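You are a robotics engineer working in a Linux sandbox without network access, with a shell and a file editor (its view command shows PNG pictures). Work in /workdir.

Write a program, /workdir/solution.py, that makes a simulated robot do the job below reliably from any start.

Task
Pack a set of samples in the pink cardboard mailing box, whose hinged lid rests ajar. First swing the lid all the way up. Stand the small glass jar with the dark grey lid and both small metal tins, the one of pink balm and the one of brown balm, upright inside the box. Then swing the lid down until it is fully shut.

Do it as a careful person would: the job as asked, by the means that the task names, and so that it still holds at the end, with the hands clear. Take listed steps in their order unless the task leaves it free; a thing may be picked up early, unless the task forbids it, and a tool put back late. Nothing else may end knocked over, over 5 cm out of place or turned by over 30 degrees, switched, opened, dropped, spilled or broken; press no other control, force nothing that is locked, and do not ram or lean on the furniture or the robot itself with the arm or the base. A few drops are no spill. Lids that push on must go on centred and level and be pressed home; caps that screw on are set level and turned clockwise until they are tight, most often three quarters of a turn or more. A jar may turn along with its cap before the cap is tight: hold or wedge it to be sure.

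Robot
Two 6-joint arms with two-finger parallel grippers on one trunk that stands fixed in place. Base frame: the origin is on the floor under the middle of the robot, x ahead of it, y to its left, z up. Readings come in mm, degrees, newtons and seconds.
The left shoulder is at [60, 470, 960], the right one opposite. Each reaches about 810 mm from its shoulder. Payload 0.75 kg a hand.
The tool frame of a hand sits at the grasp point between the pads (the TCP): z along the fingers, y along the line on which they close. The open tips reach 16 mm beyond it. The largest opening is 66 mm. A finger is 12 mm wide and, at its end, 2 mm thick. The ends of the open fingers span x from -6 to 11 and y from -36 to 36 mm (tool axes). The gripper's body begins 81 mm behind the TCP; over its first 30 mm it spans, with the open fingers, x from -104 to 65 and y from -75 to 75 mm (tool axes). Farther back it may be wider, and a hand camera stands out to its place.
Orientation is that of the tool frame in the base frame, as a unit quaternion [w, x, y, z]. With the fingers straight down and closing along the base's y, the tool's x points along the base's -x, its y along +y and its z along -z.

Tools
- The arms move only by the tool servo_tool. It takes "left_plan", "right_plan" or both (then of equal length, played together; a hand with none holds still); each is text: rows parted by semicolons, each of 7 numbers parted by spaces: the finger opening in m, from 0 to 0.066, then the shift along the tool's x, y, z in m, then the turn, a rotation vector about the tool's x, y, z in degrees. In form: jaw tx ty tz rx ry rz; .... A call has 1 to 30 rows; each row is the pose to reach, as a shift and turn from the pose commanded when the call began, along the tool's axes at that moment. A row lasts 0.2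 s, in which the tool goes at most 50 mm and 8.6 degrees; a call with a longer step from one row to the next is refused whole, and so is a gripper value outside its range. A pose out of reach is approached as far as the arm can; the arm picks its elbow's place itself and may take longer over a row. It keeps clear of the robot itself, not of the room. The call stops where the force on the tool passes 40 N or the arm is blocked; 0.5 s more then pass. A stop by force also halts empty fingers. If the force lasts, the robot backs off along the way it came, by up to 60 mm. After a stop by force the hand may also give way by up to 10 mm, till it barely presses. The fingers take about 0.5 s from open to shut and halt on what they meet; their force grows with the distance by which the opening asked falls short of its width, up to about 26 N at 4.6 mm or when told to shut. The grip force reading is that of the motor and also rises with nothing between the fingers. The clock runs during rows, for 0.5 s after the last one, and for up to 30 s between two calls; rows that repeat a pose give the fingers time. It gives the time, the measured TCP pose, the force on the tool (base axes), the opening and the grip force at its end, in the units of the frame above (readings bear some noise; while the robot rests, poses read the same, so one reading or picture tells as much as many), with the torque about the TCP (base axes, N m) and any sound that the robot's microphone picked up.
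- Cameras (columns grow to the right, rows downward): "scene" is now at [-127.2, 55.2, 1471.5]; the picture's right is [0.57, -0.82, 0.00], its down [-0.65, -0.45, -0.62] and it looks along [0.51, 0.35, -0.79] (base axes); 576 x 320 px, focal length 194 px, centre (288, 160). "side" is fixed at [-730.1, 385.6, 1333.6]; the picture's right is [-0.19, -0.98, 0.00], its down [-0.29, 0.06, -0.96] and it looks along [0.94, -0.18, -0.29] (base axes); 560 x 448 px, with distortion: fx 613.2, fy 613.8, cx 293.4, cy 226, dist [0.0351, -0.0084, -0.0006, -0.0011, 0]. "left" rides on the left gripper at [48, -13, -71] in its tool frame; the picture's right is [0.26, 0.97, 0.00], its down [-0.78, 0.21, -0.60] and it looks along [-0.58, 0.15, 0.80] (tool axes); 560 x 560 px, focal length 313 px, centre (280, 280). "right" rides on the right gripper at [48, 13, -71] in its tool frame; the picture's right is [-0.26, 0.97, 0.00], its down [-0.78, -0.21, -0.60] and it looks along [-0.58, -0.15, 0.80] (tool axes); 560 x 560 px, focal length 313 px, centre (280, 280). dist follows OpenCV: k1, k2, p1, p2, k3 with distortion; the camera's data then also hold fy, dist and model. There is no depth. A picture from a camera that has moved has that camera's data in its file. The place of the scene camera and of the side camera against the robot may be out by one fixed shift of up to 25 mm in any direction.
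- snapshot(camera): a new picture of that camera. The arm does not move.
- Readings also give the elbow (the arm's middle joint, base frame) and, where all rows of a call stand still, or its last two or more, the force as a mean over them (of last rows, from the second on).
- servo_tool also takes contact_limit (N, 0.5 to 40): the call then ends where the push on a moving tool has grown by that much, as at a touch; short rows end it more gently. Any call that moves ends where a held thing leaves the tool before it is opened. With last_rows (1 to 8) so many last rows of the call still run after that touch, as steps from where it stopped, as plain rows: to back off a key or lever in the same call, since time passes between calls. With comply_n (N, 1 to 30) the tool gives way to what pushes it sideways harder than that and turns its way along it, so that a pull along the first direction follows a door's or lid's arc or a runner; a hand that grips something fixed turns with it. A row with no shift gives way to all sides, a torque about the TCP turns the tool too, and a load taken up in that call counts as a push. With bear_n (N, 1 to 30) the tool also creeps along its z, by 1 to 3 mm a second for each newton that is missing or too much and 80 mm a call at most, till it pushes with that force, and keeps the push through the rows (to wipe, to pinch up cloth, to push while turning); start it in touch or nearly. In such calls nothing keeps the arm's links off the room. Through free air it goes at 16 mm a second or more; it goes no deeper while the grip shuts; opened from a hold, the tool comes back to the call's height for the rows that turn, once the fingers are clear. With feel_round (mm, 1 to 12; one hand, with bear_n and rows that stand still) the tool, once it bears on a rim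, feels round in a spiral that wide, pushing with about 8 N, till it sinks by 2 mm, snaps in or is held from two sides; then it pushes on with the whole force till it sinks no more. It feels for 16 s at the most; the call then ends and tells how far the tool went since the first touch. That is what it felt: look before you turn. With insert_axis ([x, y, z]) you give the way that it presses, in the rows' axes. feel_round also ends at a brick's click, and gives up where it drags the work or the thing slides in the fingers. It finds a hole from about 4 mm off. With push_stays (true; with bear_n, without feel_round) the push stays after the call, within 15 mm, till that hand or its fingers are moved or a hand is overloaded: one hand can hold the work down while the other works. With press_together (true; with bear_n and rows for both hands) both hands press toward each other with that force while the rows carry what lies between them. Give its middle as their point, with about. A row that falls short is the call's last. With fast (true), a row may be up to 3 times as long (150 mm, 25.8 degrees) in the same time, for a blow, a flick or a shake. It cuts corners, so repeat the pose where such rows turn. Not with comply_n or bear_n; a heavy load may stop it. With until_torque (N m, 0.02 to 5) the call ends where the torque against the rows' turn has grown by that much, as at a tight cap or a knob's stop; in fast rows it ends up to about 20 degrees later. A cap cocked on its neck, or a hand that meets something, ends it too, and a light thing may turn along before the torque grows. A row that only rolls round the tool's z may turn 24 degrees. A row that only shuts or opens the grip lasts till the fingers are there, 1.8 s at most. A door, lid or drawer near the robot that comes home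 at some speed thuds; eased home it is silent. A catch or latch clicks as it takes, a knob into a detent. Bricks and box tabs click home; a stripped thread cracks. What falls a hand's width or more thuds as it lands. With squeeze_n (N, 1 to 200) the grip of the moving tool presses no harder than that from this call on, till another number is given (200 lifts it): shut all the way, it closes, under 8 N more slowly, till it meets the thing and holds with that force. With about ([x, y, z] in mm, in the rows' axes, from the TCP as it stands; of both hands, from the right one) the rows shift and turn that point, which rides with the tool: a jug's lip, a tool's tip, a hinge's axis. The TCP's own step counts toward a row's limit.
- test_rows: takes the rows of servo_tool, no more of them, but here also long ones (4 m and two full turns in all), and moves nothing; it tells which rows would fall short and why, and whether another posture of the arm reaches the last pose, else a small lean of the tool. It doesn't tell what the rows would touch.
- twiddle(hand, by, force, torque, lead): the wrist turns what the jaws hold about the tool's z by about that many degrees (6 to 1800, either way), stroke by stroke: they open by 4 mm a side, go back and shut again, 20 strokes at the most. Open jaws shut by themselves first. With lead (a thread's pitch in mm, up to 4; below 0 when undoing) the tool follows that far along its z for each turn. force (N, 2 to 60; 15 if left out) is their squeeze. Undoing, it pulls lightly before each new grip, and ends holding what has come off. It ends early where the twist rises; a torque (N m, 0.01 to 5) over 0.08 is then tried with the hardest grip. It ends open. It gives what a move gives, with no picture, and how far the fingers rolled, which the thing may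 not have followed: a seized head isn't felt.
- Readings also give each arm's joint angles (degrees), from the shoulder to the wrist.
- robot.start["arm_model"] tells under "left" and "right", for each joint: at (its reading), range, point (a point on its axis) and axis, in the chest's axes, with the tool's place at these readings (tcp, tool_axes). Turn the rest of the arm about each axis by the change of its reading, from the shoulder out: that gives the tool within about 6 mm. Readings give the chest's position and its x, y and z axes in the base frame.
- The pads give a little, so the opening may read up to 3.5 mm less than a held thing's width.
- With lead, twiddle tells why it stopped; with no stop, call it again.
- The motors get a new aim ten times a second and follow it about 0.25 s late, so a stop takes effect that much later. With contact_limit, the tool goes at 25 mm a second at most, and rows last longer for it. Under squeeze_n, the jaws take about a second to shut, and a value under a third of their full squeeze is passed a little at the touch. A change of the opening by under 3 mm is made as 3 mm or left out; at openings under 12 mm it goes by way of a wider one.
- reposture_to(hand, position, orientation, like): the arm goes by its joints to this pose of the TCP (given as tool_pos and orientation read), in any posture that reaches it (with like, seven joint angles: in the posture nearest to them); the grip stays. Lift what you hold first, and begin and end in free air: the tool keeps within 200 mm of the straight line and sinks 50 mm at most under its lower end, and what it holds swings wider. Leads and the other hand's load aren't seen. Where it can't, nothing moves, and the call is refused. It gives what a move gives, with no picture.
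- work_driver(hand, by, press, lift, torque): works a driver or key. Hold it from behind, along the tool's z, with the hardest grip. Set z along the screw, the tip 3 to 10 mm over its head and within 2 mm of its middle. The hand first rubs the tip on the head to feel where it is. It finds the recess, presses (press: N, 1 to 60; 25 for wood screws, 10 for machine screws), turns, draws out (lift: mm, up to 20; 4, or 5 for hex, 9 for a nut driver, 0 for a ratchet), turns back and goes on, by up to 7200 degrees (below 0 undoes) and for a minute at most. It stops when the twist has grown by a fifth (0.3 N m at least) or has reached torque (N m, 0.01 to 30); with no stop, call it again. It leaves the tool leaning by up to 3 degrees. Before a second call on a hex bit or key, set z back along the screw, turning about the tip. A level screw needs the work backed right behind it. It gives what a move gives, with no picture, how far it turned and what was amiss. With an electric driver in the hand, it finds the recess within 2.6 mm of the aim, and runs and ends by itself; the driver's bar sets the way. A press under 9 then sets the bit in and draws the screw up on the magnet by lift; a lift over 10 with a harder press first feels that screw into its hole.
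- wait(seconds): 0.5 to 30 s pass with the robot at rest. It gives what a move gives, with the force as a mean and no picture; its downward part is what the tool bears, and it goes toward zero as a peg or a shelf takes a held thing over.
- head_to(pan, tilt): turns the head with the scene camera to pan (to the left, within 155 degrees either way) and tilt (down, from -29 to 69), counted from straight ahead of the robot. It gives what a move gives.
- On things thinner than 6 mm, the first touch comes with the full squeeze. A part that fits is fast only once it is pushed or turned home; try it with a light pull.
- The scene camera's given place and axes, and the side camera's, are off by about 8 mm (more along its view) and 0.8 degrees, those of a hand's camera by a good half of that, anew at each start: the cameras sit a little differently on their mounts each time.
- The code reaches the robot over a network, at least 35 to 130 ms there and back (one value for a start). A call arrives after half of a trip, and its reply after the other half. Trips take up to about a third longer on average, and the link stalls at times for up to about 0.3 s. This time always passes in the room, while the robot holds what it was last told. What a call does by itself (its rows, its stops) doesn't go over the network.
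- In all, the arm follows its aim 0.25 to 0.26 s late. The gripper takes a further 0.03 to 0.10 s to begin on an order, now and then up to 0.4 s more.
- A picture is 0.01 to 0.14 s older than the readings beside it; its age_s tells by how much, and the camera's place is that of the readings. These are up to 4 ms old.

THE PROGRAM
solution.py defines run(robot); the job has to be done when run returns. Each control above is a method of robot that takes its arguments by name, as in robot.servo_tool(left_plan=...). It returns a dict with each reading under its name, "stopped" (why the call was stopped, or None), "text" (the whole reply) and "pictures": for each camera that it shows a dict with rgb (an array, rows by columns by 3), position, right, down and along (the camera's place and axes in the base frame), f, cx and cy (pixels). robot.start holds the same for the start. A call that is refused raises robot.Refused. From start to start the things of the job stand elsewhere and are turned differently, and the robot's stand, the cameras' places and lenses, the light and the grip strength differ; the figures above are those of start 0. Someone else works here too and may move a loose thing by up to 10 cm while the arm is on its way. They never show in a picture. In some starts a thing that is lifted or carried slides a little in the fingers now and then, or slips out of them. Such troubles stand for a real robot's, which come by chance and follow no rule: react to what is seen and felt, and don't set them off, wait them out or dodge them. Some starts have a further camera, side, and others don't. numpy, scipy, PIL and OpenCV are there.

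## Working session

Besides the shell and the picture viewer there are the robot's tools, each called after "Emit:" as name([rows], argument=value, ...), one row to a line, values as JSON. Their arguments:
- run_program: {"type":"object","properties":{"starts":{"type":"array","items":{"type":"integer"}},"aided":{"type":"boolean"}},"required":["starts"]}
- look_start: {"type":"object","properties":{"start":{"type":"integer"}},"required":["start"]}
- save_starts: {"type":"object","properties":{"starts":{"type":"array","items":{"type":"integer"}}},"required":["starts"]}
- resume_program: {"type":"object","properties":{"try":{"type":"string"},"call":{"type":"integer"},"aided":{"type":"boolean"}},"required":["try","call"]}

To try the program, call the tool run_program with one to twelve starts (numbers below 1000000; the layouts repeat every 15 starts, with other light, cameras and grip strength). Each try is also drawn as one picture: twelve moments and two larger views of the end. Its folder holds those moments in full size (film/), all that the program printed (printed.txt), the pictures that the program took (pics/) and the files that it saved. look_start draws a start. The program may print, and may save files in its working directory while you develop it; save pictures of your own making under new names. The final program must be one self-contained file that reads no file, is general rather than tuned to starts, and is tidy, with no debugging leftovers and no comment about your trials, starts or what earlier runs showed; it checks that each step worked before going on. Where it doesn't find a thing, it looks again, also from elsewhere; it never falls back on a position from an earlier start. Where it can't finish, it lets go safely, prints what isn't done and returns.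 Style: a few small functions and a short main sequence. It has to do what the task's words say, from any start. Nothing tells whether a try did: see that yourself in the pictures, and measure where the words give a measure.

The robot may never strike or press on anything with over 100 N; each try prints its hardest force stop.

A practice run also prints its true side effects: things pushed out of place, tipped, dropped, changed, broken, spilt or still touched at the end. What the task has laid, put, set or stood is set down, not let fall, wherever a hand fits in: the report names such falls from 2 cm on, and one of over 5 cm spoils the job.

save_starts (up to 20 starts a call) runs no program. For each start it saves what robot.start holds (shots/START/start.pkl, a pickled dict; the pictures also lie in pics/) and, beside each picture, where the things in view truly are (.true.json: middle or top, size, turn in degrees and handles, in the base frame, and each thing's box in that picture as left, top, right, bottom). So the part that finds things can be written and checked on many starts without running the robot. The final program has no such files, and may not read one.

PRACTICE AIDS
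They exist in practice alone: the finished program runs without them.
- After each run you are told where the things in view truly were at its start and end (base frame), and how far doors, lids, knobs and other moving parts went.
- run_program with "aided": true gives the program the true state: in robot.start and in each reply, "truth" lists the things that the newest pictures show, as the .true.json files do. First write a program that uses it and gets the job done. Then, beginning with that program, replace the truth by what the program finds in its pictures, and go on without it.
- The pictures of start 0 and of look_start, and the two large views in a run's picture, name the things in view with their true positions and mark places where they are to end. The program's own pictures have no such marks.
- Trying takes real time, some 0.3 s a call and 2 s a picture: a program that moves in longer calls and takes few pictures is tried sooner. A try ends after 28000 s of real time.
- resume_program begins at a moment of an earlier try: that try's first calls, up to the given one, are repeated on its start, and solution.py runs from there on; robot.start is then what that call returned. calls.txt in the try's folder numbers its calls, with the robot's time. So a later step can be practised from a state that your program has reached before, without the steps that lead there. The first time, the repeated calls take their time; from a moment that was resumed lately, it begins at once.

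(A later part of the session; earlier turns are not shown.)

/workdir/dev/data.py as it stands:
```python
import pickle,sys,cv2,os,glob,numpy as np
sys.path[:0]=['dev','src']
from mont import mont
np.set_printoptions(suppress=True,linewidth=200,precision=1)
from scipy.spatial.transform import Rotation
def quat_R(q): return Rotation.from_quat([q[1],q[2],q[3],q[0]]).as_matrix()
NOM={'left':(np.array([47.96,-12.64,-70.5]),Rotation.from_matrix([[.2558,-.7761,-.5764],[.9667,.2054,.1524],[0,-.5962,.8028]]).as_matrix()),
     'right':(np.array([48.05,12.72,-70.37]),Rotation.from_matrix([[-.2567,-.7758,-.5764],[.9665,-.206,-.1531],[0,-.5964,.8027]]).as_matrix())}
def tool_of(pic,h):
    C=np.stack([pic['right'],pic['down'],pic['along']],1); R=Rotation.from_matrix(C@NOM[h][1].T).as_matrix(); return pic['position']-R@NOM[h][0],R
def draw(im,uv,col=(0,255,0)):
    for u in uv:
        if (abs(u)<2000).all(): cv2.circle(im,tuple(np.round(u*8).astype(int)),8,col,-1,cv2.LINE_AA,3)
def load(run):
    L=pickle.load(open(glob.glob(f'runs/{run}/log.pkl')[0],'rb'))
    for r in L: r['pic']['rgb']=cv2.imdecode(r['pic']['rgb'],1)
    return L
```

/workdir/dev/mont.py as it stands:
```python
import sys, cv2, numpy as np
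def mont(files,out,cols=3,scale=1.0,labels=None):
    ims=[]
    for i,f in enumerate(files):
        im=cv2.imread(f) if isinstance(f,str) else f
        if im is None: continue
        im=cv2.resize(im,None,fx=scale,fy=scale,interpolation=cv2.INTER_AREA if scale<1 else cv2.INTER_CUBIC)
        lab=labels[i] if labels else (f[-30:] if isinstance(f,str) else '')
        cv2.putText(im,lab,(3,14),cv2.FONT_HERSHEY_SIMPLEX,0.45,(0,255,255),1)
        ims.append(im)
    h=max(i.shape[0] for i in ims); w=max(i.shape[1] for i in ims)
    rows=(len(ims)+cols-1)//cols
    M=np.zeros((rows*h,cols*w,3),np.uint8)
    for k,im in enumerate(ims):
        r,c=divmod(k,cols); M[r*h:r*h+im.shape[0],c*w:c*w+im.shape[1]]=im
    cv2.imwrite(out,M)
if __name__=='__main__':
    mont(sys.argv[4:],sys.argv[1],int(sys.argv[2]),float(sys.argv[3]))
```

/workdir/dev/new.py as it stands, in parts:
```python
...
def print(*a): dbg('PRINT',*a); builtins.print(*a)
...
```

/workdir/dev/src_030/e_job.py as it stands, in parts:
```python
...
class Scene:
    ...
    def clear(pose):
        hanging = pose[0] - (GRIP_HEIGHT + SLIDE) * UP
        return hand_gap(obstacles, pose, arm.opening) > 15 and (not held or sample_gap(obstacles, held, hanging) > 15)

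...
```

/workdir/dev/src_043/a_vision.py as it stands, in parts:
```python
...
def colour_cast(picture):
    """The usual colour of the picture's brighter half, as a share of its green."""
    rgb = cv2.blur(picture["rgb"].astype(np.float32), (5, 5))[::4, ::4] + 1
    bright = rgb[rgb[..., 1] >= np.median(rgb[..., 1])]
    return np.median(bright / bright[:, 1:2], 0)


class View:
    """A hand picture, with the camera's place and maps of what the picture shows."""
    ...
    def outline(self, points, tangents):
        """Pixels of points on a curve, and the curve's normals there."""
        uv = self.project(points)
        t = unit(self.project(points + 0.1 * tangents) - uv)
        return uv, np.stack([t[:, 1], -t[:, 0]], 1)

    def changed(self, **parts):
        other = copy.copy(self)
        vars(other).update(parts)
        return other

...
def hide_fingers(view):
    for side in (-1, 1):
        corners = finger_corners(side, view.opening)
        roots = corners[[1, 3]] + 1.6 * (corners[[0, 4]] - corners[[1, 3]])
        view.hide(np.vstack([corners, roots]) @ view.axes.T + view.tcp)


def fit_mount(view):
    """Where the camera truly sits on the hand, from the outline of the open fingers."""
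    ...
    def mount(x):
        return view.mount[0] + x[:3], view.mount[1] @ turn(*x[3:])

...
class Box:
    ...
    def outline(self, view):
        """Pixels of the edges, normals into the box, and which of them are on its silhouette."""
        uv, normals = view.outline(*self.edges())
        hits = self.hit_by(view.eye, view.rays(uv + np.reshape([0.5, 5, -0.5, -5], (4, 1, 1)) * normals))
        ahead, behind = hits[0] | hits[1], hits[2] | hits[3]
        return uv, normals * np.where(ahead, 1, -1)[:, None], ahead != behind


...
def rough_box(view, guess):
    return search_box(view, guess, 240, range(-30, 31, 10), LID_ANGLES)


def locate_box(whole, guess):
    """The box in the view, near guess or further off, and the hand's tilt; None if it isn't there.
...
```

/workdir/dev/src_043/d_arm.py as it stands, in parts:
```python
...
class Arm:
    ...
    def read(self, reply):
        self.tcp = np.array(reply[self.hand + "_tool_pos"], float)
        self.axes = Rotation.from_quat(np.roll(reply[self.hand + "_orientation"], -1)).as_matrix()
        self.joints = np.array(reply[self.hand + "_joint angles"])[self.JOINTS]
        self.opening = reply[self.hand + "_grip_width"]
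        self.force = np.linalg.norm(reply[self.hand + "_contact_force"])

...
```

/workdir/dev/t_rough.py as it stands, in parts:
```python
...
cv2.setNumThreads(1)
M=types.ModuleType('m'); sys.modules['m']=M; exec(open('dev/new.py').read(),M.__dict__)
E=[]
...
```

Emit:
run_program(starts=[345,346,347,348,349,350,351])

```text
start 345: the program ran to its end; ended at 311 s after 219 calls; force stops 0; side effects: none; picture: runs/043_start345/film.png
truly, at the start (base frame, mm): pink mailer lid middle [403.0, 330.0, 847.0], turned to 29.3 degrees (shut 0.0, open 130.0); sample jar middle [360.0, 110.0, 774.0], turned -90.0 degrees; pink mailer inside top [400.0, 330.0, 753.0], turned -90.0 degrees; balm tin middle [368.0, -82.0, 771.0], turned 149.0 degrees; balm tin middle [365.0, 191.0, 771.0], turned 0.0 degrees; glass cleaner spray trigger middle [430.0, -253.0, 975.0], turned to -0.0 degrees (shut 0.0, open 20.0); glass cleaner spray middle [430.0, -290.0, 885.0], turned -90.0 degrees; card reader middle [480.0, -460.0, 761.0], turned -78.0 degrees; pink mailer middle [400.0, 330.0, 780.0], turned -90.0 degrees; lid middle [360.0, 110.0, 795.0], turned -90.0 degrees; airbrush compressor vent valve middle [643.0, -150.0, 939.0], turned to 0.0 degrees (shut 0.0, open 90.0); card reader charger middle [730.0, -450.0, 768.0], turned -90.0 degrees
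truly, at the end (base frame, mm): pink mailer lid middle [403.0, 328.0, 812.0], turned to -0.0 degrees (shut 0.0, open 130.0); sample jar middle [409.0, 378.0, 777.0], turned -109.0 degrees; balm tin middle [405.0, 322.0, 774.0], turned -96.0 degrees; balm tin middle [404.0, 264.0, 774.0], turned 2.0 degrees; lid middle [409.0, 378.0, 798.0], turned -109.0 degrees; eye shadow palette lid middle [556.0, 546.0, 805.0], turned to 105.0 degrees (shut 0.0, open 125.0); pink mailer middle [409.0, 328.0, 780.0], turned -90.0 degrees; eye shadow palette middle [500.0, 540.0, 756.0], turned -84.0 degrees; glass cleaner spray trigger middle [430.0, -253.0, 975.0], turned to -0.0 degrees (shut 0.0, open 20.0); lip gloss middle [480.0, 690.0, 802.0], turned -90.0 degrees; lip gloss middle [450.0, 730.0, 802.0], turned -90.0 degrees; glass cleaner spray middle [430.0, -290.0, 885.0], turned -90.0 degrees; bulb mirror middle [740.0, 470.0, 985.0], turned -90.0 degrees; bulb mirror power switch middle [666.0, 619.0, 800.0], slid to 0.0 (shut 0.0, open 18.0); lip gloss middle [480.0, 770.0, 802.0], turned -90.0 degrees; card reader middle [480.0, -460.0, 761.0], turned -78.0 degrees
truly, parts that move: pink mailer lid turns from 0 (shut) to 130 (open) degrees: 29.3 at the start, -0 to 130 on the way, -0 at the end; glass cleaner spray trigger turns from 0 (shut) to 20 (open) degrees: -0 at the start, -0 to -0 on the way, -0 at the end; airbrush compressor vent valve turns from 0 (shut) to 90 (open) degrees: 0 at the start, 0 to 0 on the way, 0 at the end; eye shadow palette lid turns from 0 (shut) to 125 (open) degrees: 105 at the start, 105 to 105 on the way, 105 at the end; airbrush air slider slides from 0 (shut) to 18 (open) mm: 0 at the start, 0 to 0 on the way, 0 at the end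; bulb mirror power switch slides from 0 (shut) to 18 (open) mm: 0 at the start, 0 to 0 on the way, 0 at the end; airbrush compressor power switch slides from 0 (shut) to 18 (open) mm: 0 at the start, 0 to 0 on the way, 0 at the end; mirror table blushers drawer slides from 0 (shut) to 330 (open) mm: 0 at the start, 0 to 0 on the way, 0 at the end
Done: the samples stand in the box and its lid is shut.

start 346: the program ran to its end; ended at 361 s after 229 calls; force stops 0; side effects: none; picture: runs/043_start346/film.png
truly, at the start (base frame, mm): pink mailer lid middle [453.0, 330.0, 847.0], turned to 29.3 degrees (shut 0.0, open 130.0); sample jar middle [410.0, 110.0, 774.0], turned -90.0 degrees; pink mailer inside top [450.0, 330.0, 753.0], turned -90.0 degrees; balm tin middle [411.0, 35.0, 771.0], turned 174.0 degrees; balm tin middle [489.0, 123.0, 771.0], turned -85.0 degrees; glass cleaner spray trigger middle [480.0, -253.0, 975.0], turned to -0.0 degrees (shut 0.0, open 20.0); glass cleaner spray middle [480.0, -290.0, 885.0], turned -90.0 degrees; card reader middle [530.0, -460.0, 761.0], turned -78.0 degrees; airbrush compressor vent valve middle [693.0, -150.0, 939.0], turned to 0.0 degrees (shut 0.0, open 90.0)
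truly, at the end (base frame, mm): pink mailer lid middle [436.0, 328.0, 812.0], turned to -0.0 degrees (shut 0.0, open 130.0); sample jar middle [447.0, 383.0, 777.0], turned -44.0 degrees; pink mailer inside top [442.0, 328.0, 753.0], turned -91.0 degrees; balm tin middle [446.0, 323.0, 774.0], turned 136.0 degrees; balm tin middle [446.0, 268.0, 774.0], turned -24.0 degrees; glass cleaner spray trigger middle [480.0, -253.0, 975.0], turned to -0.0 degrees (shut 0.0, open 20.0); lid middle [447.0, 383.0, 798.0], turned -44.0 degrees; glass cleaner spray middle [480.0, -290.0, 885.0], turned -90.0 degrees; pink mailer middle [442.0, 328.0, 780.0], turned -91.0 degrees; card reader middle [530.0, -460.0, 761.0], turned -78.0 degrees; eye shadow palette middle [550.0, 540.0, 756.0], turned -84.0 degrees; eye shadow palette lid middle [606.0, 546.0, 805.0], turned to 105.0 degrees (shut 0.0, open 125.0); lip gloss middle [530.0, 690.0, 802.0], turned -90.0 degrees
truly, parts that move: pink mailer lid turns from 0 (shut) to 130 (open) degrees: 29.3 at the start, -0 to 130 on the way, -0 at the end; glass cleaner spray trigger turns from 0 (shut) to 20 (open) degrees: -0 at the start, -0 to -0 on the way, -0 at the end; airbrush compressor vent valve turns from 0 (shut) to 90 (open) degrees: 0 at the start, 0 to 0 on the way, 0 at the end; eye shadow palette lid turns from 0 (shut) to 125 (open) degrees: 105 at the start, 105 to 105 on the way, 105 at the end; bulb mirror power switch slides from 0 (shut) to 18 (open) mm: 0 at the start, 0 to 0 on the way, 0 at the end; airbrush air slider slides from 0 (shut) to 18 (open) mm: 0 at the start, 0 to 0 on the way, 0 at the end; airbrush compressor power switch slides from 0 (shut) to 18 (open) mm: 0 at the start, 0 to 0 on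 the way, 0 at the end
Trying again: the box is not where it was
Trying again: the box is not where it was
Trying again: the tin of pink balm is not where it was
Not done: shut the lid (the box is not to be seen).

start 347: the program ran to its end; ended at 269 s after 199 calls; force stops 0; side effects: none; picture: runs/043_start347/film.png
truly, at the start (base frame, mm): pink mailer lid middle [453.0, 330.0, 847.0], turned to 29.3 degrees (shut 0.0, open 130.0); sample jar middle [410.0, 110.0, 774.0], turned -90.0 degrees; pink mailer inside top [450.0, 330.0, 753.0], turned -90.0 degrees; balm tin middle [392.0, -5.0, 771.0], turned 64.0 degrees; balm tin middle [427.0, 170.0, 771.0], turned 92.0 degrees; glass cleaner spray trigger middle [480.0, -253.0, 975.0], turned to -0.0 degrees (shut 0.0, open 20.0); glass cleaner spray middle [480.0, -290.0, 885.0], turned -90.0 degrees; card reader middle [530.0, -460.0, 761.0], turned -78.0 degrees; pink mailer middle [450.0, 330.0, 780.0], turned -90.0 degrees; lid middle [410.0, 110.0, 795.0], turned -90.0 degrees; eye shadow palette middle [550.0, 540.0, 756.0], turned -84.0 degrees; eye shadow palette lid middle [606.0, 546.0, 805.0], turned to 105.0 degrees (shut 0.0, open 125.0); airbrush compressor vent valve middle [693.0, -150.0, 939.0], turned to 0.0 degrees (shut 0.0, open 90.0)
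truly, at the end (base frame, mm): pink mailer lid middle [439.0, 329.0, 812.0], turned to -0.0 degrees (shut 0.0, open 130.0); sample jar middle [447.0, 386.0, 777.0], turned -73.0 degrees; pink mailer inside top [445.0, 329.0, 753.0], turned -89.0 degrees; balm tin middle [450.0, 324.0, 774.0], turned 64.0 degrees; balm tin middle [451.0, 266.0, 774.0], turned 80.0 degrees; lid middle [447.0, 386.0, 798.0], turned -73.0 degrees; pink mailer middle [445.0, 329.0, 780.0], turned -89.0 degrees; eye shadow palette lid middle [606.0, 546.0, 805.0], turned to 105.0 degrees (shut 0.0, open 125.0); eye shadow palette middle [550.0, 540.0, 756.0], turned -84.0 degrees; glass cleaner spray trigger middle [480.0, -253.0, 975.0], turned to -0.0 degrees (shut 0.0, open 20.0); lip gloss middle [530.0, 690.0, 802.0], turned -90.0 degrees; lip gloss middle [500.0, 730.0, 802.0], turned -90.0 degrees; glass cleaner spray middle [480.0, -290.0, 885.0], turned -90.0 degrees; bulb mirror middle [790.0, 470.0, 985.0], turned -90.0 degrees; lip gloss middle [530.0, 770.0, 802.0], turned -90.0 degrees; card reader middle [530.0, -460.0, 761.0], turned -78.0 degrees
truly, parts that move: pink mailer lid turns from 0 (shut) to 130 (open) degrees: 29.3 at the start, -0 to 130 on the way, -0 at the end; glass cleaner spray trigger turns from 0 (shut) to 20 (open) degrees: -0 at the start, -0 to -0 on the way, -0 at the end; eye shadow palette lid turns from 0 (shut) to 125 (open) degrees: 105 at the start, 105 to 105 on the way, 105 at the end; airbrush compressor vent valve turns from 0 (shut) to 90 (open) degrees: 0 at the start, 0 to 0 on the way, 0 at the end; bulb mirror power switch slides from 0 (shut) to 18 (open) mm: 0 at the start, 0 to 0 on the way, 0 at the end; airbrush air slider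 slides from 0 (shut) to 18 (open) mm: 0 at the start, 0 to 0 on the way, 0 at the end; airbrush compressor power switch slides from 0 (shut) to 18 (open) mm: 0 at the start, 0 to 0 on the way, 0 at the end; mirror table blushers drawer slides from 0 (shut) to 330 (open) mm: 0 at the start, 0 to 0 on the way, 0 at the end
Trying again: the tin of brown balm is not where it was
Done: the samples stand in the box and its lid is shut.

start 348: the program ran to its end; ended at 361 s after 253 calls; force stops 0; side effects: none; picture: runs/043_start348/film.png
truly, at the start (base frame, mm): pink mailer lid middle [353.0, 330.0, 847.0], turned to 29.3 degrees (shut 0.0, open 130.0); sample jar middle [310.0, 110.0, 774.0], turned -90.0 degrees; pink mailer inside top [350.0, 330.0, 753.0], turned -90.0 degrees; balm tin middle [303.0, -160.0, 771.0], turned -17.0 degrees; balm tin middle [310.0, 182.0, 771.0], turned 83.0 degrees; airbrush air slider middle [454.0, 17.0, 864.0], slid to 0.0 (shut 0.0, open 18.0); airbrush middle [421.0, 25.0, 814.0], turned -120.0 degrees; glass cleaner spray trigger middle [380.0, -253.0, 975.0], turned to -0.0 degrees (shut 0.0, open 20.0); lid middle [310.0, 110.0, 795.0], turned -90.0 degrees; airbrush compressor power switch middle [546.0, -111.0, 898.0], slid to 0.0 (shut 0.0, open 18.0); airbrush holder middle [430.0, 20.0, 767.0], turned -120.0 degrees; air hose middle [421.0, -89.0, 763.0]; pink mailer middle [350.0, 330.0, 780.0], turned -90.0 degrees; eye shadow palette lid middle [506.0, 546.0, 805.0], turned to 105.0 degrees (shut 0.0, open 125.0); eye shadow palette middle [450.0, 540.0, 756.0], turned -84.0 degrees; airbrush compressor vent valve middle [593.0, -150.0, 939.0], turned to 0.0 degrees (shut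 0.0, open 90.0)
truly, at the end (base frame, mm): pink mailer lid middle [335.0, 326.0, 812.0], turned to -0.0 degrees (shut 0.0, open 130.0); sample jar middle [342.0, 384.0, 777.0], turned -90.0 degrees; balm tin middle [350.0, 327.0, 774.0], turned 69.0 degrees; balm tin middle [348.0, 268.0, 774.0], turned 82.0 degrees; lid middle [342.0, 384.0, 798.0], turned -90.0 degrees; glass cleaner spray trigger middle [380.0, -253.0, 975.0], turned to -0.0 degrees (shut 0.0, open 20.0); pink mailer middle [341.0, 326.0, 780.0], turned -89.0 degrees; eye shadow palette lid middle [506.0, 546.0, 805.0], turned to 105.0 degrees (shut 0.0, open 125.0); eye shadow palette middle [450.0, 540.0, 756.0], turned -84.0 degrees; glass cleaner spray middle [380.0, -290.0, 885.0], turned -90.0 degrees; lip gloss middle [430.0, 690.0, 802.0], turned -90.0 degrees; lip gloss middle [400.0, 730.0, 802.0], turned -90.0 degrees; card reader middle [430.0, -460.0, 761.0], turned -78.0 degrees; lip gloss middle [430.0, 770.0, 802.0], turned -90.0 degrees; bulb mirror middle [690.0, 470.0, 985.0], turned -90.0 degrees; microfibre cloth middle [535.0, 167.0, 753.0], its own corners [[462.0, 246.0, 754.0], [458.0, 99.0, 753.0], [605.0, 91.0, 755.0], [609.0, 238.0, 754.0]], 100% lying open
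truly, parts that move: pink mailer lid turns from 0 (shut) to 130 (open) degrees: 29.3 at the start, -0 to 130 on the way, -0 at the end; airbrush air slider slides from 0 (shut) to 18 (open) mm: 0 at the start, 0 to 0 on the way, 0 at the end; glass cleaner spray trigger turns from 0 (shut) to 20 (open) degrees: -0 at the start, -0 to -0 on the way, -0 at the end; airbrush compressor power switch slides from 0 (shut) to 18 (open) mm: 0 at the start, 0 to 0 on the way, 0 at the end; eye shadow palette lid turns from 0 (shut) to 125 (open) degrees: 105 at the start, 105 to 105 on the way, 105 at the end; airbrush compressor vent valve turns from 0 (shut) to 90 (open) degrees: 0 at the start, 0 to 0 on the way, 0 at the end; bulb mirror power switch slides from 0 (shut) to 18 (open) mm: 0 at the start, 0 to 0 on the way, 0 at the end; mirror table blushers drawer slides from 0 (shut) to 330 (open) mm: 0 at the start, 0 to 0 on the way, 0 at the end
Trying again: the tin of pink balm is not where it was
Done: the samples stand in the box and its lid is shut.

start 349: the program ran to its end; ended at 272 s after 190 calls; force stops 0; side effects: none; picture: runs/043_start349/film.png
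truly, at the start (base frame, mm): pink mailer lid middle [353.0, 380.0, 847.0], turned to 29.3 degrees (shut 0.0, open 130.0); sample jar middle [310.0, 160.0, 774.0], turned -90.0 degrees; pink mailer inside top [350.0, 380.0, 753.0], turned -90.0 degrees; balm tin middle [310.0, 20.0, 771.0], turned -90.0 degrees; balm tin middle [292.0, 231.0, 771.0], turned 128.0 degrees; glass cleaner spray trigger middle [380.0, -203.0, 975.0], turned to -0.0 degrees (shut 0.0, open 20.0); card reader middle [430.0, -410.0, 761.0], turned -78.0 degrees; glass cleaner spray middle [380.0, -240.0, 885.0], turned -90.0 degrees; card reader charger middle [680.0, -400.0, 768.0], turned -90.0 degrees; lid middle [310.0, 160.0, 795.0], turned -90.0 degrees; pink mailer middle [350.0, 380.0, 780.0], turned -90.0 degrees; airbrush air slider middle [454.0, 67.0, 864.0], slid to 0.0 (shut 0.0, open 18.0); airbrush compressor vent valve middle [593.0, -100.0, 939.0], turned to 0.0 degrees (shut 0.0, open 90.0); airbrush middle [421.0, 75.0, 814.0], turned -120.0 degrees
truly, at the end (base frame, mm): pink mailer lid middle [331.0, 377.0, 812.0], turned to -0.0 degrees (shut 0.0, open 130.0); sample jar middle [339.0, 434.0, 777.0], turned -91.0 degrees; pink mailer inside top [337.0, 377.0, 753.0], turned -90.0 degrees; balm tin middle [339.0, 372.0, 774.0], turned -70.0 degrees; balm tin middle [341.0, 313.0, 774.0], turned 129.0 degrees; lid middle [339.0, 434.0, 798.0], turned -91.0 degrees; pink mailer middle [337.0, 377.0, 780.0], turned -90.0 degrees; eye shadow palette lid middle [506.0, 596.0, 805.0], turned to 105.0 degrees (shut 0.0, open 125.0); eye shadow palette middle [450.0, 590.0, 756.0], turned -84.0 degrees; glass cleaner spray trigger middle [380.0, -203.0, 975.0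], turned to -0.0 degrees (shut 0.0, open 20.0); lip gloss middle [430.0, 740.0, 802.0], turned -90.0 degrees; glass cleaner spray middle [380.0, -240.0, 885.0], turned -90.0 degrees; lip gloss middle [400.0, 780.0, 802.0], turned -90.0 degrees; card reader middle [430.0, -410.0, 761.0], turned -78.0 degrees; lip gloss middle [430.0, 820.0, 802.0], turned -90.0 degrees; bulb mirror middle [690.0, 520.0, 985.0], turned -90.0 degrees
truly, parts that move: pink mailer lid turns from 0 (shut) to 130 (open) degrees: 29.3 at the start, -0 to 130 on the way, -0 at the end; glass cleaner spray trigger turns from 0 (shut) to 20 (open) degrees: -0 at the start, -0 to -0 on the way, -0 at the end; airbrush air slider slides from 0 (shut) to 18 (open) mm: 0 at the start, 0 to 0 on the way, 0 at the end; airbrush compressor vent valve turns from 0 (shut) to 90 (open) degrees: 0 at the start, 0 to 0 on the way, 0 at the end; eye shadow palette lid turns from 0 (shut) to 125 (open) degrees: 105 at the start, 105 to 105 on the way, 105 at the end; airbrush compressor power switch slides from 0 (shut) to 18 (open) mm: 0 at the start, 0 to 0 on the way, 0 at the end; mirror table blushers drawer slides from 0 (shut) to 330 (open) mm: 0 at the start, 0 to 0 on the way, 0 at the end
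Done: the samples stand in the box and its lid is shut.

start 350: the program ran to its end; ended at 344 s after 230 calls; force stops 0; side effects: none; picture: runs/043_start350/film.png
truly, at the start (base frame, mm): pink mailer lid middle [403.0, 330.0, 847.0], turned to 29.3 degrees (shut 0.0, open 130.0); sample jar middle [360.0, 110.0, 774.0], turned -90.0 degrees; pink mailer inside top [400.0, 330.0, 753.0], turned -90.0 degrees; balm tin middle [346.0, -13.0, 771.0], turned 103.0 degrees; balm tin middle [469.0, 188.0, 771.0], turned 164.0 degrees; glass cleaner spray trigger middle [430.0, -253.0, 975.0], turned to -0.0 degrees (shut 0.0, open 20.0); glass cleaner spray middle [430.0, -290.0, 885.0], turned -90.0 degrees; card reader middle [480.0, -460.0, 761.0], turned -78.0 degrees; pink mailer middle [400.0, 330.0, 780.0], turned -90.0 degrees; eye shadow palette lid middle [556.0, 546.0, 805.0], turned to 105.0 degrees (shut 0.0, open 125.0); eye shadow palette middle [500.0, 540.0, 756.0], turned -84.0 degrees; airbrush compressor vent valve middle [643.0, -150.0, 939.0], turned to 0.0 degrees (shut 0.0, open 90.0); card reader charger middle [730.0, -450.0, 768.0], turned -90.0 degrees; airbrush compressor power switch middle [596.0, -111.0, 898.0], slid to 0.0 (shut 0.0, open 18.0); lid middle [360.0, 110.0, 795.0], turned -90.0 degrees; lip gloss middle [480.0, 690.0, 802.0], turned -90.0 degrees
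truly, at the end (base frame, mm): pink mailer lid middle [396.0, 330.0, 812.0], turned to -0.0 degrees (shut 0.0, open 130.0); sample jar middle [400.0, 383.0, 777.0], turned -93.0 degrees; balm tin middle [404.0, 324.0, 774.0], turned 105.0 degrees; balm tin middle [397.0, 268.0, 774.0], turned 1.0 degrees; lid middle [400.0, 383.0, 798.0], turned -93.0 degrees; pink mailer middle [402.0, 330.0, 780.0], turned -90.0 degrees; eye shadow palette lid middle [556.0, 546.0, 805.0], turned to 105.0 degrees (shut 0.0, open 125.0); glass cleaner spray trigger middle [430.0, -253.0, 975.0], turned to -0.0 degrees (shut 0.0, open 20.0); eye shadow palette middle [500.0, 540.0, 756.0], turned -84.0 degrees; lip gloss middle [480.0, 690.0, 802.0], turned -90.0 degrees; glass cleaner spray middle [430.0, -290.0, 885.0], turned -90.0 degrees; lip gloss middle [450.0, 730.0, 802.0], turned -90.0 degrees; bulb mirror middle [740.0, 470.0, 985.0], turned -90.0 degrees; lip gloss middle [480.0, 770.0, 802.0], turned -90.0 degrees; bulb mirror power switch middle [666.0, 619.0, 800.0], slid to 0.0 (shut 0.0, open 18.0); card reader middle [480.0, -460.0, 761.0], turned -78.0 degrees
truly, parts that move: pink mailer lid turns from 0 (shut) to 130 (open) degrees: 29.3 at the start, -0 to 130 on the way, -0 at the end; glass cleaner spray trigger turns from 0 (shut) to 20 (open) degrees: -0 at the start, -0 to -0 on the way, -0 at the end; eye shadow palette lid turns from 0 (shut) to 125 (open) degrees: 105 at the start, 105 to 105 on the way, 105 at the end; airbrush compressor vent valve turns from 0 (shut) to 90 (open) degrees: 0 at the start, 0 to 0 on the way, 0 at the end; airbrush compressor power switch slides from 0 (shut) to 18 (open) mm: 0 at the start, 0 to 0 on the way, 0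 at the end; bulb mirror power switch slides from 0 (shut) to 18 (open) mm: 0 at the start, 0 to 0 on the way, 0 at the end; airbrush air slider slides from 0 (shut) to 18 (open) mm: 0 at the start, 0 to 0 on the way, 0 at the end; mirror table blushers drawer slides from 0 (shut) to 330 (open) mm: 0 at the start, 0 to 0 on the way, 0 at the end
Done: the samples stand in the box and its lid is shut.

start 351: the program ran to its end; ended at 366 s after 257 calls; force stops 0; side effects: none; picture: runs/043_start351/film.png
truly, at the start (base frame, mm): pink mailer lid middle [403.0, 330.0, 847.0], turned to 29.3 degrees (shut 0.0, open 130.0); sample jar middle [360.0, 110.0, 774.0], turned -90.0 degrees; pink mailer inside top [400.0, 330.0, 753.0], turned -90.0 degrees; balm tin middle [356.0, -103.0, 771.0], turned 154.0 degrees; balm tin middle [448.0, 192.0, 771.0], turned -180.0 degrees; glass cleaner spray trigger middle [430.0, -253.0, 975.0], turned to -0.0 degrees (shut 0.0, open 20.0); glass cleaner spray middle [430.0, -290.0, 885.0], turned -90.0 degrees; card reader middle [480.0, -460.0, 761.0], turned -78.0 degrees; airbrush compressor vent valve middle [643.0, -150.0, 939.0], turned to 0.0 degrees (shut 0.0, open 90.0); card reader charger middle [730.0, -450.0, 768.0], turned -90.0 degrees; pink mailer middle [400.0, 330.0, 780.0], turned -90.0 degrees; airbrush compressor power switch middle [596.0, -111.0, 898.0], slid to 0.0 (shut 0.0, open 18.0); lid middle [360.0, 110.0, 795.0], turned -90.0 degrees
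truly, at the end (base frame, mm): pink mailer lid middle [394.0, 329.0, 812.0], turned to -0.0 degrees (shut 0.0, open 130.0); sample jar middle [393.0, 384.0, 777.0], turned -89.0 degrees; balm tin middle [398.0, 323.0, 774.0], turned -124.0 degrees; balm tin middle [402.0, 269.0, 774.0], turned -6.0 degrees; lid middle [393.0, 384.0, 798.0], turned -89.0 degrees; pink mailer middle [400.0, 329.0, 780.0], turned -88.0 degrees; eye shadow palette lid middle [556.0, 546.0, 805.0], turned to 105.0 degrees (shut 0.0, open 125.0); glass cleaner spray trigger middle [430.0, -253.0, 975.0], turned to -0.0 degrees (shut 0.0, open 20.0); eye shadow palette middle [500.0, 540.0, 756.0], turned -84.0 degrees; lip gloss middle [480.0, 690.0, 802.0], turned -90.0 degrees; glass cleaner spray middle [430.0, -290.0, 885.0], turned -90.0 degrees; lip gloss middle [450.0, 730.0, 802.0], turned -90.0 degrees; lip gloss middle [480.0, 770.0, 802.0], turned -90.0 degrees; bulb mirror middle [740.0, 470.0, 985.0], turned -90.0 degrees; card reader middle [480.0, -460.0, 761.0], turned -78.0 degrees; microfibre cloth middle [585.0, 167.0, 753.0], its own corners [[512.0, 246.0, 754.0], [508.0, 99.0, 753.0], [655.0, 91.0, 755.0], [659.0, 238.0, 754.0]], 100% lying open
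truly, parts that move: pink mailer lid turns from 0 (shut) to 130 (open) degrees: 29.3 at the start, -0 to 130 on the way, -0 at the end; glass cleaner spray trigger turns from 0 (shut) to 20 (open) degrees: -0 at the start, -0 to -0 on the way, -0 at the end; airbrush compressor vent valve turns from 0 (shut) to 90 (open) degrees: 0 at the start, 0 to 0 on the way, 0 at the end; airbrush compressor power switch slides from 0 (shut) to 18 (open) mm: 0 at the start, 0 to 0 on the way, 0 at the end; eye shadow palette lid turns from 0 (shut) to 125 (open) degrees: 105 at the start, 105 to 105 on the way, 105 at the end; bulb mirror power switch slides from 0 (shut) to 18 (open) mm: 0 at the start, 0 to 0 on the way, 0 at the end; airbrush air slider slides from 0 (shut) to 18 (open) mm: 0 at the start, 0 to 0 on the way, 0 at the end; mirror table blushers drawer slides from 0 (shut) to 330 (open) mm: 0 at the start, 0 to 0 on the way, 0 at the end
Trying again: the tin of pink balm is not where it was
Done: the samples stand in the box and its lid is shut.
```

```bash
cd /workdir; P=runs/043_start346/pics; ls $P | grep png | tr '\n' ' '; L=($(ls $P/*_left.png)); n=${#L[@]}; python dev/mont.py /tmp/m.png 4 0.6 ${L[1]} ${L[2]} ${L[3]} ${L[4]} ${L[5]} ${L[6]} ${L[7]} ${L[8]} ${L[$((n-10))]} ${L[$((n-9))]} ${L[$((n-8))]} ${L[$((n-7))]}
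```

```text
000_left.png 000_right.png 000_scene.png 000_side.png 005_left.png 008_left.png 011_left.png 017_left.png 020_left.png 026_left.png 029_left.png 037_left.png 039_left.png 041_left.png 044_left.png 046_left.png 048_left.png 050_left.png 053_left.png 055_left.png 057_left.png 061_left.png 063_left.png 066_left.png 073_left.png 092_left.png 094_left.png 096_left.png 099_left.png 101_left.png 103_left.png 105_left.png 107_left.png 110_left.png 113_left.png 119_left.png 122_left.png 124_left.png 126_left.png 128_left.png 130_left.png 132_left.png 135_left.png 137_left.png 140_left.png 143_left.png 145_left.png 152_left.png 174_left.png 176_left.png 178_left.png 180_left.png 182_left.png 184_left.png 187_left.png 189_left.png 191_left.png 193_left.png 197_left.png 199_left.png 201_left.png 208_left.png 228_left.png 241_left.png 243_left.png 246_left.png 248_left.png 250_left.png 252_left.png 255_left.png 257_left.png 259_left.png 
```

View /tmp/m.png

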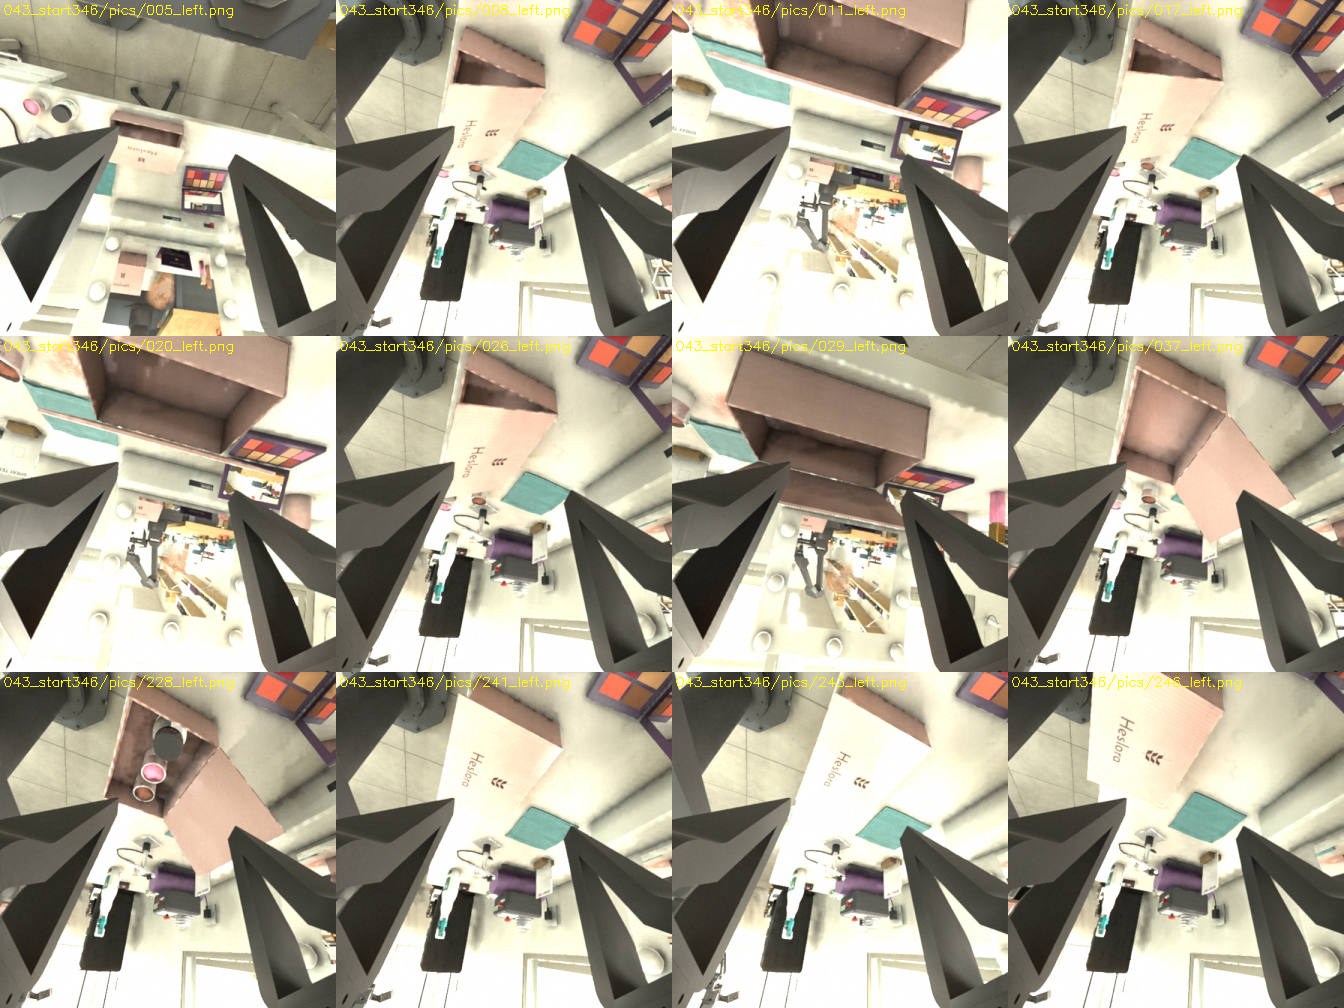

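```bash
cd /workdir && cat dev/t_rob.py; cat runs/043_start346/pics/008_left.json | head -c 700; cat dev/R.txt
```

```text
"""t_rob.py MODULE PERT[,PERT] RUN...: replays the vision steps of logged runs on altered pictures"""
import sys,re,types,time,builtins
sys.path.insert(0,'dev')
from data import *
cv2.setNumThreads(1)
M=types.ModuleType('m'); sys.modules['m']=M; exec(open(sys.argv[1]).read(),M.__dict__)
RNG=np.random.default_rng(0)
P=dict(none={},cyan=dict(g=(.72,1,1.16)),warm=dict(g=(1.25,1,.8)),green=dict(g=(.8,1,.8)),mag=dict(g=(1.2,1,1.3)),dark=dict(g=.55),bright=dict(g=1.45),b15=dict(g=1.15),b30=dict(g=1.3),blur=dict(b=1.3),grain=dict(n=5),dull=dict(s=.75),vivid=dict(s=1.3))
def alter(rgb,g=1,b=0,n=0,s=1):
    x=rgb.astype(np.float32)*np.float32(g); m=x.mean(2,keepdims=True); x=m+s*(x-m)
    if b: x=cv2.GaussianBlur(x,(0,0),b)
    if n: x=x+n*RNG.standard_normal(x.shape)
    return np.uint8(np.clip(x+.5,0,255))
num=lambda s:[float(x) for x in re.findall(r'-?\d+\.?\d*',s)]
def check(run,pert):
    L=load(run); L=[dict(q,pic=dict(q['pic'],rgb=alter(q['pic']['rgb'],**P[pert]))) for q in L]
    casts=[M.colour_cast(q['pic']) for q in L] if hasattr(M,'colour_cast') else None
    def view(i):
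        q=L[i]; c=[np.median([casts[j] for j in range(i+1) if L[j]['hand']==q['hand']],0)] if casts else []
        v=M.View(q['pic'],*c,q['tcp'],q['tilt']@q['axes'],q['mount'],q['opening']); M.hide_fingers(v); return v
    out=dict(box=[],re=[],pick=[],packed=[],survey=[],mount=[]); bad=[]; thing=None; box=None; looks=[]
    v=view(5); back=np.mean([view(j).light for j in range(8) if L[j]['opening']>65 and L[j]['hand']=='left'][:6],0)
    mt,q=M.fit_mount(v.changed(light=back,mount=NOM['left'],clear=v.clear*0+1)); out['mount'].append((np.linalg.norm(mt[0]-L[8]['mount'][0]),q))
    for line in open(f'runs/{run}/dbg.txt'):
        w=line.split()
        if len(w)==3 and w[1]=='look': i=int(w[2]); looks.append(i)
        elif w[0]=='box':
            x=num(line); ref=M.Box(np.array(x[:3]),x[3],x[4]); looks=[]
            if x[5]<=.7: continue
            guess=box and M.replace(box,lid=0 if x[4]<15 else 130)
            guess=guess or M.rough_box(view(0),M.Box(np.r_[L[0]['tcp'][:2],750],0.,0.))
            if box is None and np.linalg.norm(guess.foot-ref.foot)>45: bad.append(f'rough{np.linalg.norm(guess.foot-ref.foot):.0f}')
            box=ref; ov=view(i); ov=ov.changed(axes=M.turn(*x[7:10])@ov.axes); full=len(out['box'])<2 or x[4]<15
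            if full:
                M.LINES.clear(); f=M.locate_box(view(i),guess); q=num(M.LINES[-1])[5]
                out['box'].append((np.linalg.norm(f[0].foot-ref.foot) if f else 99,q))
                if not f or abs(f[0].lid-ref.lid)>2: bad.append(f'box{i}:q{q}'+(f':lid{f[0].lid-ref.lid:.1f}' if f else ''))
        elif w[0]=='packed':
            n=line.count('array'); t={k:p for k,p in M.spot_samples([ov],box.foot[2]+3).items() if box.holds(p)}
            out['packed'].append((abs(len(t)-n)*99,1))
            if len(t)!=n: bad.append(f'packed{i}:{len(t)}of{n}')
        elif w[0]=='survey' and len(out['survey'])<1:
            V=[view(j) for j in looks]; looks=[]; pts,tilt=M.find_clutter(V); t=M.spot_samples([v.changed(axes=tilt@v.axes) for v in V],box.foot[2])
            ref={k:np.array(num(p)) for k,p in re.findall(r"'([^']*)': array\(\[([^]]*)\]",line)}; t={k.name[-10:]:p for k,p in t.items()}
            for k in ref:
                e=np.linalg.norm(t[k]-ref[k]) if k in t else 99; out['survey'].append((e,len(pts)/num(line.split('}')[1])[0]))
                if e>10: bad.append(f'survey:{k.strip()[:5]}{e:.0f}')
        elif w[0]=='plan': thing=next(t for t in M.SAMPLES if t.name in line)
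        elif w[0]=='pick' and 'None' not in line:
            b=int(w[1]); q=L[i]; top=q['tcp']+q['axes']@(M.PAD_MIDDLE+[0,0,b]); top[2]=750+thing.height; v=view(i); span={140:28,68:16,24:10}[b]
            s=M.find_sample(v,thing,top,span,least=.65)
            if pert=='none' and (run,i) not in REF: REF[run,i]=s
            r=REF.get((run,i)); e=99 if s is None else np.linalg.norm((s-(top+num(line)[1:4] if r is None else r))[:2]); out['pick'].append((e,M.SEEN[-1][1] if s is not None else 0))
            if e>4: bad.append(f'pick{i}:{thing.name[:12][-5:]}@{b}:{e:.0f}')
        elif w[0]=='recheck' and num(line)[4]>=.64:
            q=L[i]; v=view(i); x=num(line)
            if q['opening']<60:
                held=q['tcp']+q['axes']@M.PAD_MIDDLE+M.RING*(thing.radius+2)-M.GRIP_HEIGHT*M.UP; v.hide(np.vstack([held-M.SLIDE*M.UP,held+thing.height*M.UP])); a=(v,box,24,1)
            else: a=(v.changed(axes=q['axes']),box,48,3)
            M.LINES.clear()
            try: s=M.recheck_box(*a)
            except M.Trouble: s=None
            qq=num(M.LINES[-1])[4]
            if pert=='none' and (run,i) not in REF: REF[run,i]=s and s.foot
            r=REF.get((run,i)); e=np.linalg.norm(s.foot-(box.point(x[:3]) if r is None else r)) if s else 99; out['re'].append((e,qq))
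            if e>6: bad.append(f're{i}:{e:.0f}:q{qq}')
    return out,bad
REF=pickle.load(open('dev/ref.pkl','rb')) if os.path.exists('dev/ref.pkl') else {}
for pert in sys.argv[2].split(','):
    t0=time.time(); A={}; B=[]
    for run in sys.argv[3:]:
        o,b=check(run,pert); B+=[run.split('start')[1]+'('+' '.join(b)+')'] if b else []
        for k in o: A.setdefault(k,[]).extend(o[k])
    print(pert,'%.0fs'%(time.time()-t0),'|'.join('%s n%d miss%d e%.1f q%.2f/%.2f'%(k,len(v),sum(x[0]>98 for x in v),max([x[0] for x in v if x[0]<98]+[0]),np.median([x[1] for x in v]),min(x[1] for x in v)) for k,v in A.items() if v)); print('    ',*B,flush=True)
    if pert=='none' and os.environ.get('SAVE'): pickle.dump(REF,open('dev/ref.pkl','wb'))
{"position": [416.5, 555.8, 1054.2], "right": [0.9107, 0.4041, -0.0855], "down": [0.2923, -0.4841, 0.8247], "along": [0.2919, -0.776, -0.559], "f": 312.9, "cx": 280.0, "cy": 280.0, "age_s": 0.05}016_start111 016_start112 017_start122 017_start124 018_start218 018_start223 018_start232 025_start6 027_start302 027_start304 027_start305 028_start228
```

```bash
cd /workdir && cat src/a_vision.py src/b_items.py src/d_arm.py src/e_job.py dev/tail.py > dev/new.py && cat > dev/clean.py <<'EOF'
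"""views of a clean run, rebuilt from its pictures"""
import sys,types,json
sys.path.insert(0,'dev')
from data import *
cv2.setNumThreads(1)
def module(path='dev/new.py'):
    M=types.ModuleType('m'); sys.modules['m']=M; exec(open(path).read(),M.__dict__); return M
def picture(run,n,hand='left'):
    p=f'runs/{run}/pics/{n:03d}_{hand}'; d={k:np.array(v) if isinstance(v,list) else v for k,v in json.load(open(p+'.json')).items()}
    d['rgb']=cv2.imread(p+'.png')[...,::-1].copy(); return d
def numbers(run,hand='left'): return [int(os.path.basename(f)[:3]) for f in sorted(glob.glob(f'runs/{run}/pics/*_{hand}.png'))]
class Views:
    def __init__(s,M,run,gain=1):
        s.M,s.run,s.N=M,run,numbers(run); s.pics={n:picture(run,n) for n in s.N}
        for p in s.pics.values(): p['rgb']=np.uint8(np.clip(p['rgb']*np.float32(gain),0,255))
        s.casts=[M.colour_cast(s.pics[n]) for n in s.N]; s.mount=NOM['left']
        V=[s(n,hide=False) for n in s.N[1:7]]
        s.mount,s.q=M.fit_mount(V[0].changed(light=np.mean([v.light for v in V],0)))
    def __call__(s,n,opening=66,hide=True):
        p=s.pics[n]; tcp,axes=tool_of(p,'left'); v=s.M.View(p,np.median(s.casts[:s.N.index(n)+1],0),tcp,axes,s.mount,opening)
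        if hide: s.M.hide_fingers(v)
        return v
EOF
cat > /tmp/t.py <<'EOF'
import sys; sys.path.insert(0,'dev')
from clean import *
M=module(); V=Views(M,'043_start346'); print(V.mount[0],V.q,V.casts[:4])
g=M.rough_box(V(5),M.Box(np.r_[V(5).tcp[:2],750],0.,0.)); print(g)
ims=[]
for n in (8,17,26,37,241,243):
    v=V(n); f=M.locate_box(v,g if n<30 else M.replace(g,lid=130 if n<200 else 0)); print(n,*M.LINES,sep='\n   '); M.LINES.clear()
    if n in (8,26,241):
        im=V.pics[n]['rgb'][...,::-1].copy()
        if f: uv,_,sh=f[0].outline(v.changed(axes=f[1]@v.axes)); draw(im,uv[sh],(255,0,0))
        ims.append(np.vstack([im[:360,:440],cv2.cvtColor(np.uint8(np.clip(60+v.pink*800,0,255)),cv2.COLOR_GRAY2BGR)[:360,:440]]))
    if f and n<30: g=f[0]
cv2.imwrite('/tmp/m.png',np.hstack(ims))
for n,pts in ((8,[(270,180),(250,240),(400,200),(350,60),(270,90)]),(241,[(250,120),(210,230),(400,180),(300,70),(190,250)])):
    print(n,[cv2.blur(V.pics[n]['rgb'],(5,5))[y,x].tolist() for x,y in pts])
EOF
python /tmp/t.py
```

```text
[ 55.7 -18.4 -76. ] 1.0 [array([1. , 1. , 0.9], dtype=float32), array([1. , 1. , 0.9], dtype=float32), array([1. , 1. , 0.9], dtype=float32), array([1., 1., 1.], dtype=float32)]
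Box(foot=array([448., 352., 750.]), yaw=0, lid=0.0)
8
   box [449.3 342.1 740.9] 0.6 58.9 q0.40 n133 [ 0.7 -1.1  0. ] ['-21:0.39:532', '36:0.46:437', '59:0.40:552', '95:0.34:26', '130:0.32:-280']
   box [449.4 336.5 742.7] 0.7 48.8 q0.85 n59 [-0.5 -1.2  0. ] ['-23:0.78:911', '49:0.85:922', '60:0.81:919', '100:0.61:681', '130:0.71:568']
17
   box [449.4 352.1 757.8] 0.9 29.4 q0.50 n98 [ 1.5 -0.6  0. ] ['-21:0.34:378', '29:0.50:375', '67:0.31:403', '105:0.37:-303', '130:0.31:-475']
   box [447.5 334.8 741.3] 0.8 29.9 q0.85 n53 [-0.9 -0.5  0. ] ['0:0.41:837', '30:0.85:906', '59:0.74:913', '100:0.62:645', '130:0.68:482']
26
   box [448.5 343.  743.2] 0.4 58.4 q0.50 n133 [ 0.7 -0.9  0. ] ['11:0.38:743', '31:0.49:762', '58:0.50:880', '103:0.41:162', '130:0.36:-98']
   box [450.  336.2 744.9] 0.8 29.4 q0.87 n67 [-0.9 -1.2  0. ] ['-23:0.69:1195', '29:0.87:1213', '58:0.80:1220', '85:0.55:932', '130:0.56:669']
37
   box [447.2 330.9 743.5] 1.3 129.7 q0.88 n146 [-1.9 -0.2  0. ] ['12:0.60:1566', '28:0.63:1602', '71:0.50:1704', '130:0.88:2866', '130:0.87:2865']
241
   box [625.5  66.  749.9] 14.7 3.5 q0.34 n151 [2.4 1.7 0. ] ['2:0.40:-707', '31:0.38:-679', '69:0.30:-377', '104:0.28:-1137', '148:0.29:-1384']
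   box [439.9 332.2 741. ] -0.2 30.0 q1.00 n36 [-1.  -0.6  0. ] ['1:1.00:499', '30:1.00:502', '69:0.78:493', '108:0.60:154', '130:0.60:11']
243
   box [607.8  49.6 749.4] 21.8 9.3 q0.28 n169 [1.4 2.6 0. ] ['0:0.26:-1263', '31:0.30:-1296', '60:0.23:-1221', '105:0.23:-2352', '130:0.23:-2495']
   box [437.3 334.7 741.7] -0.2 30.0 q1.00 n30 [-0.9 -0.   0. ] ['1:1.00:305', '30:1.00:307', '65:0.75:246', '104:0.69:-44', '130:0.71:-88']
8 [[254, 230, 200], [254, 241, 208], [254, 254, 239], [234, 225, 197], [177, 143, 122]]
241 [[254, 254, 224], [254, 254, 254], [255, 255, 235], [162, 129, 109], [221, 219, 211]]
```

View /tmp/m.png

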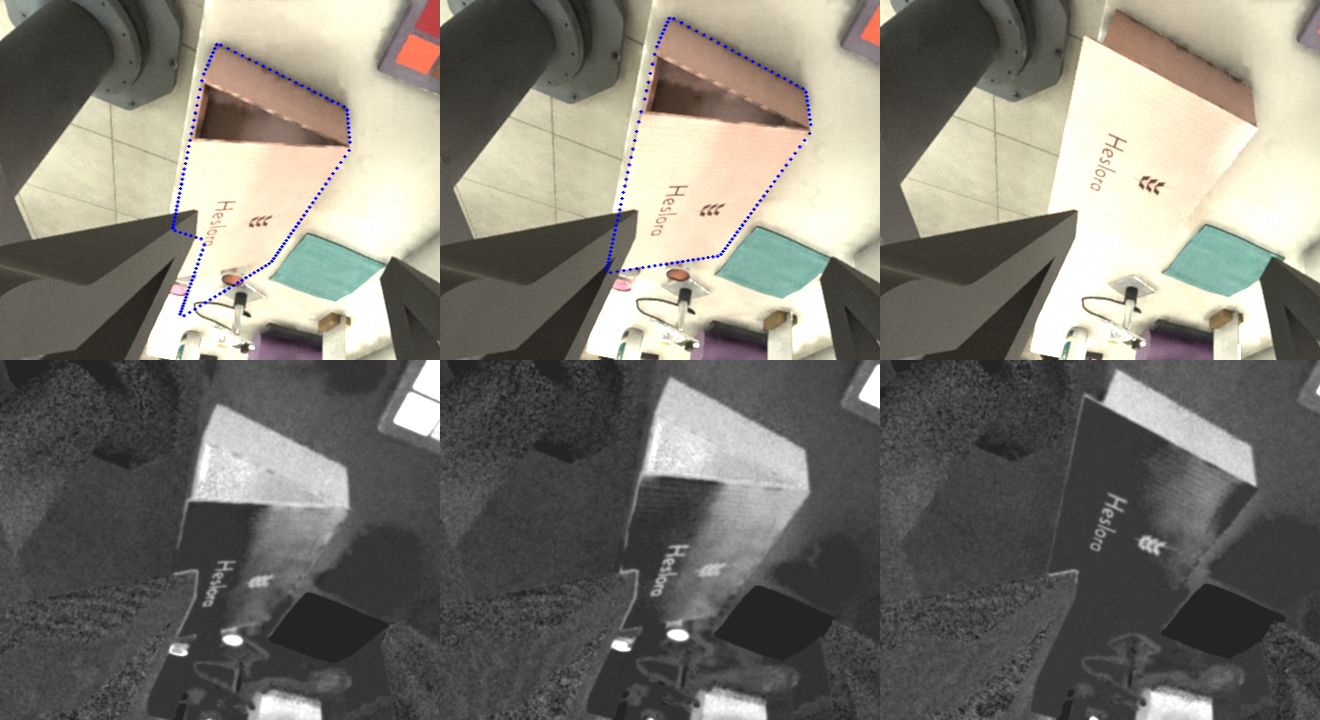

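```bash
cd /workdir && P=runs/043_start346/pics; python dev/mont.py /tmp/m.png 4 0.6 $P/099_left.png $P/105_left.png $P/113_left.png $P/119_left.png $P/128_left.png $P/140_left.png $P/143_left.png $P/145_left.png
```

```text
(no output)
```

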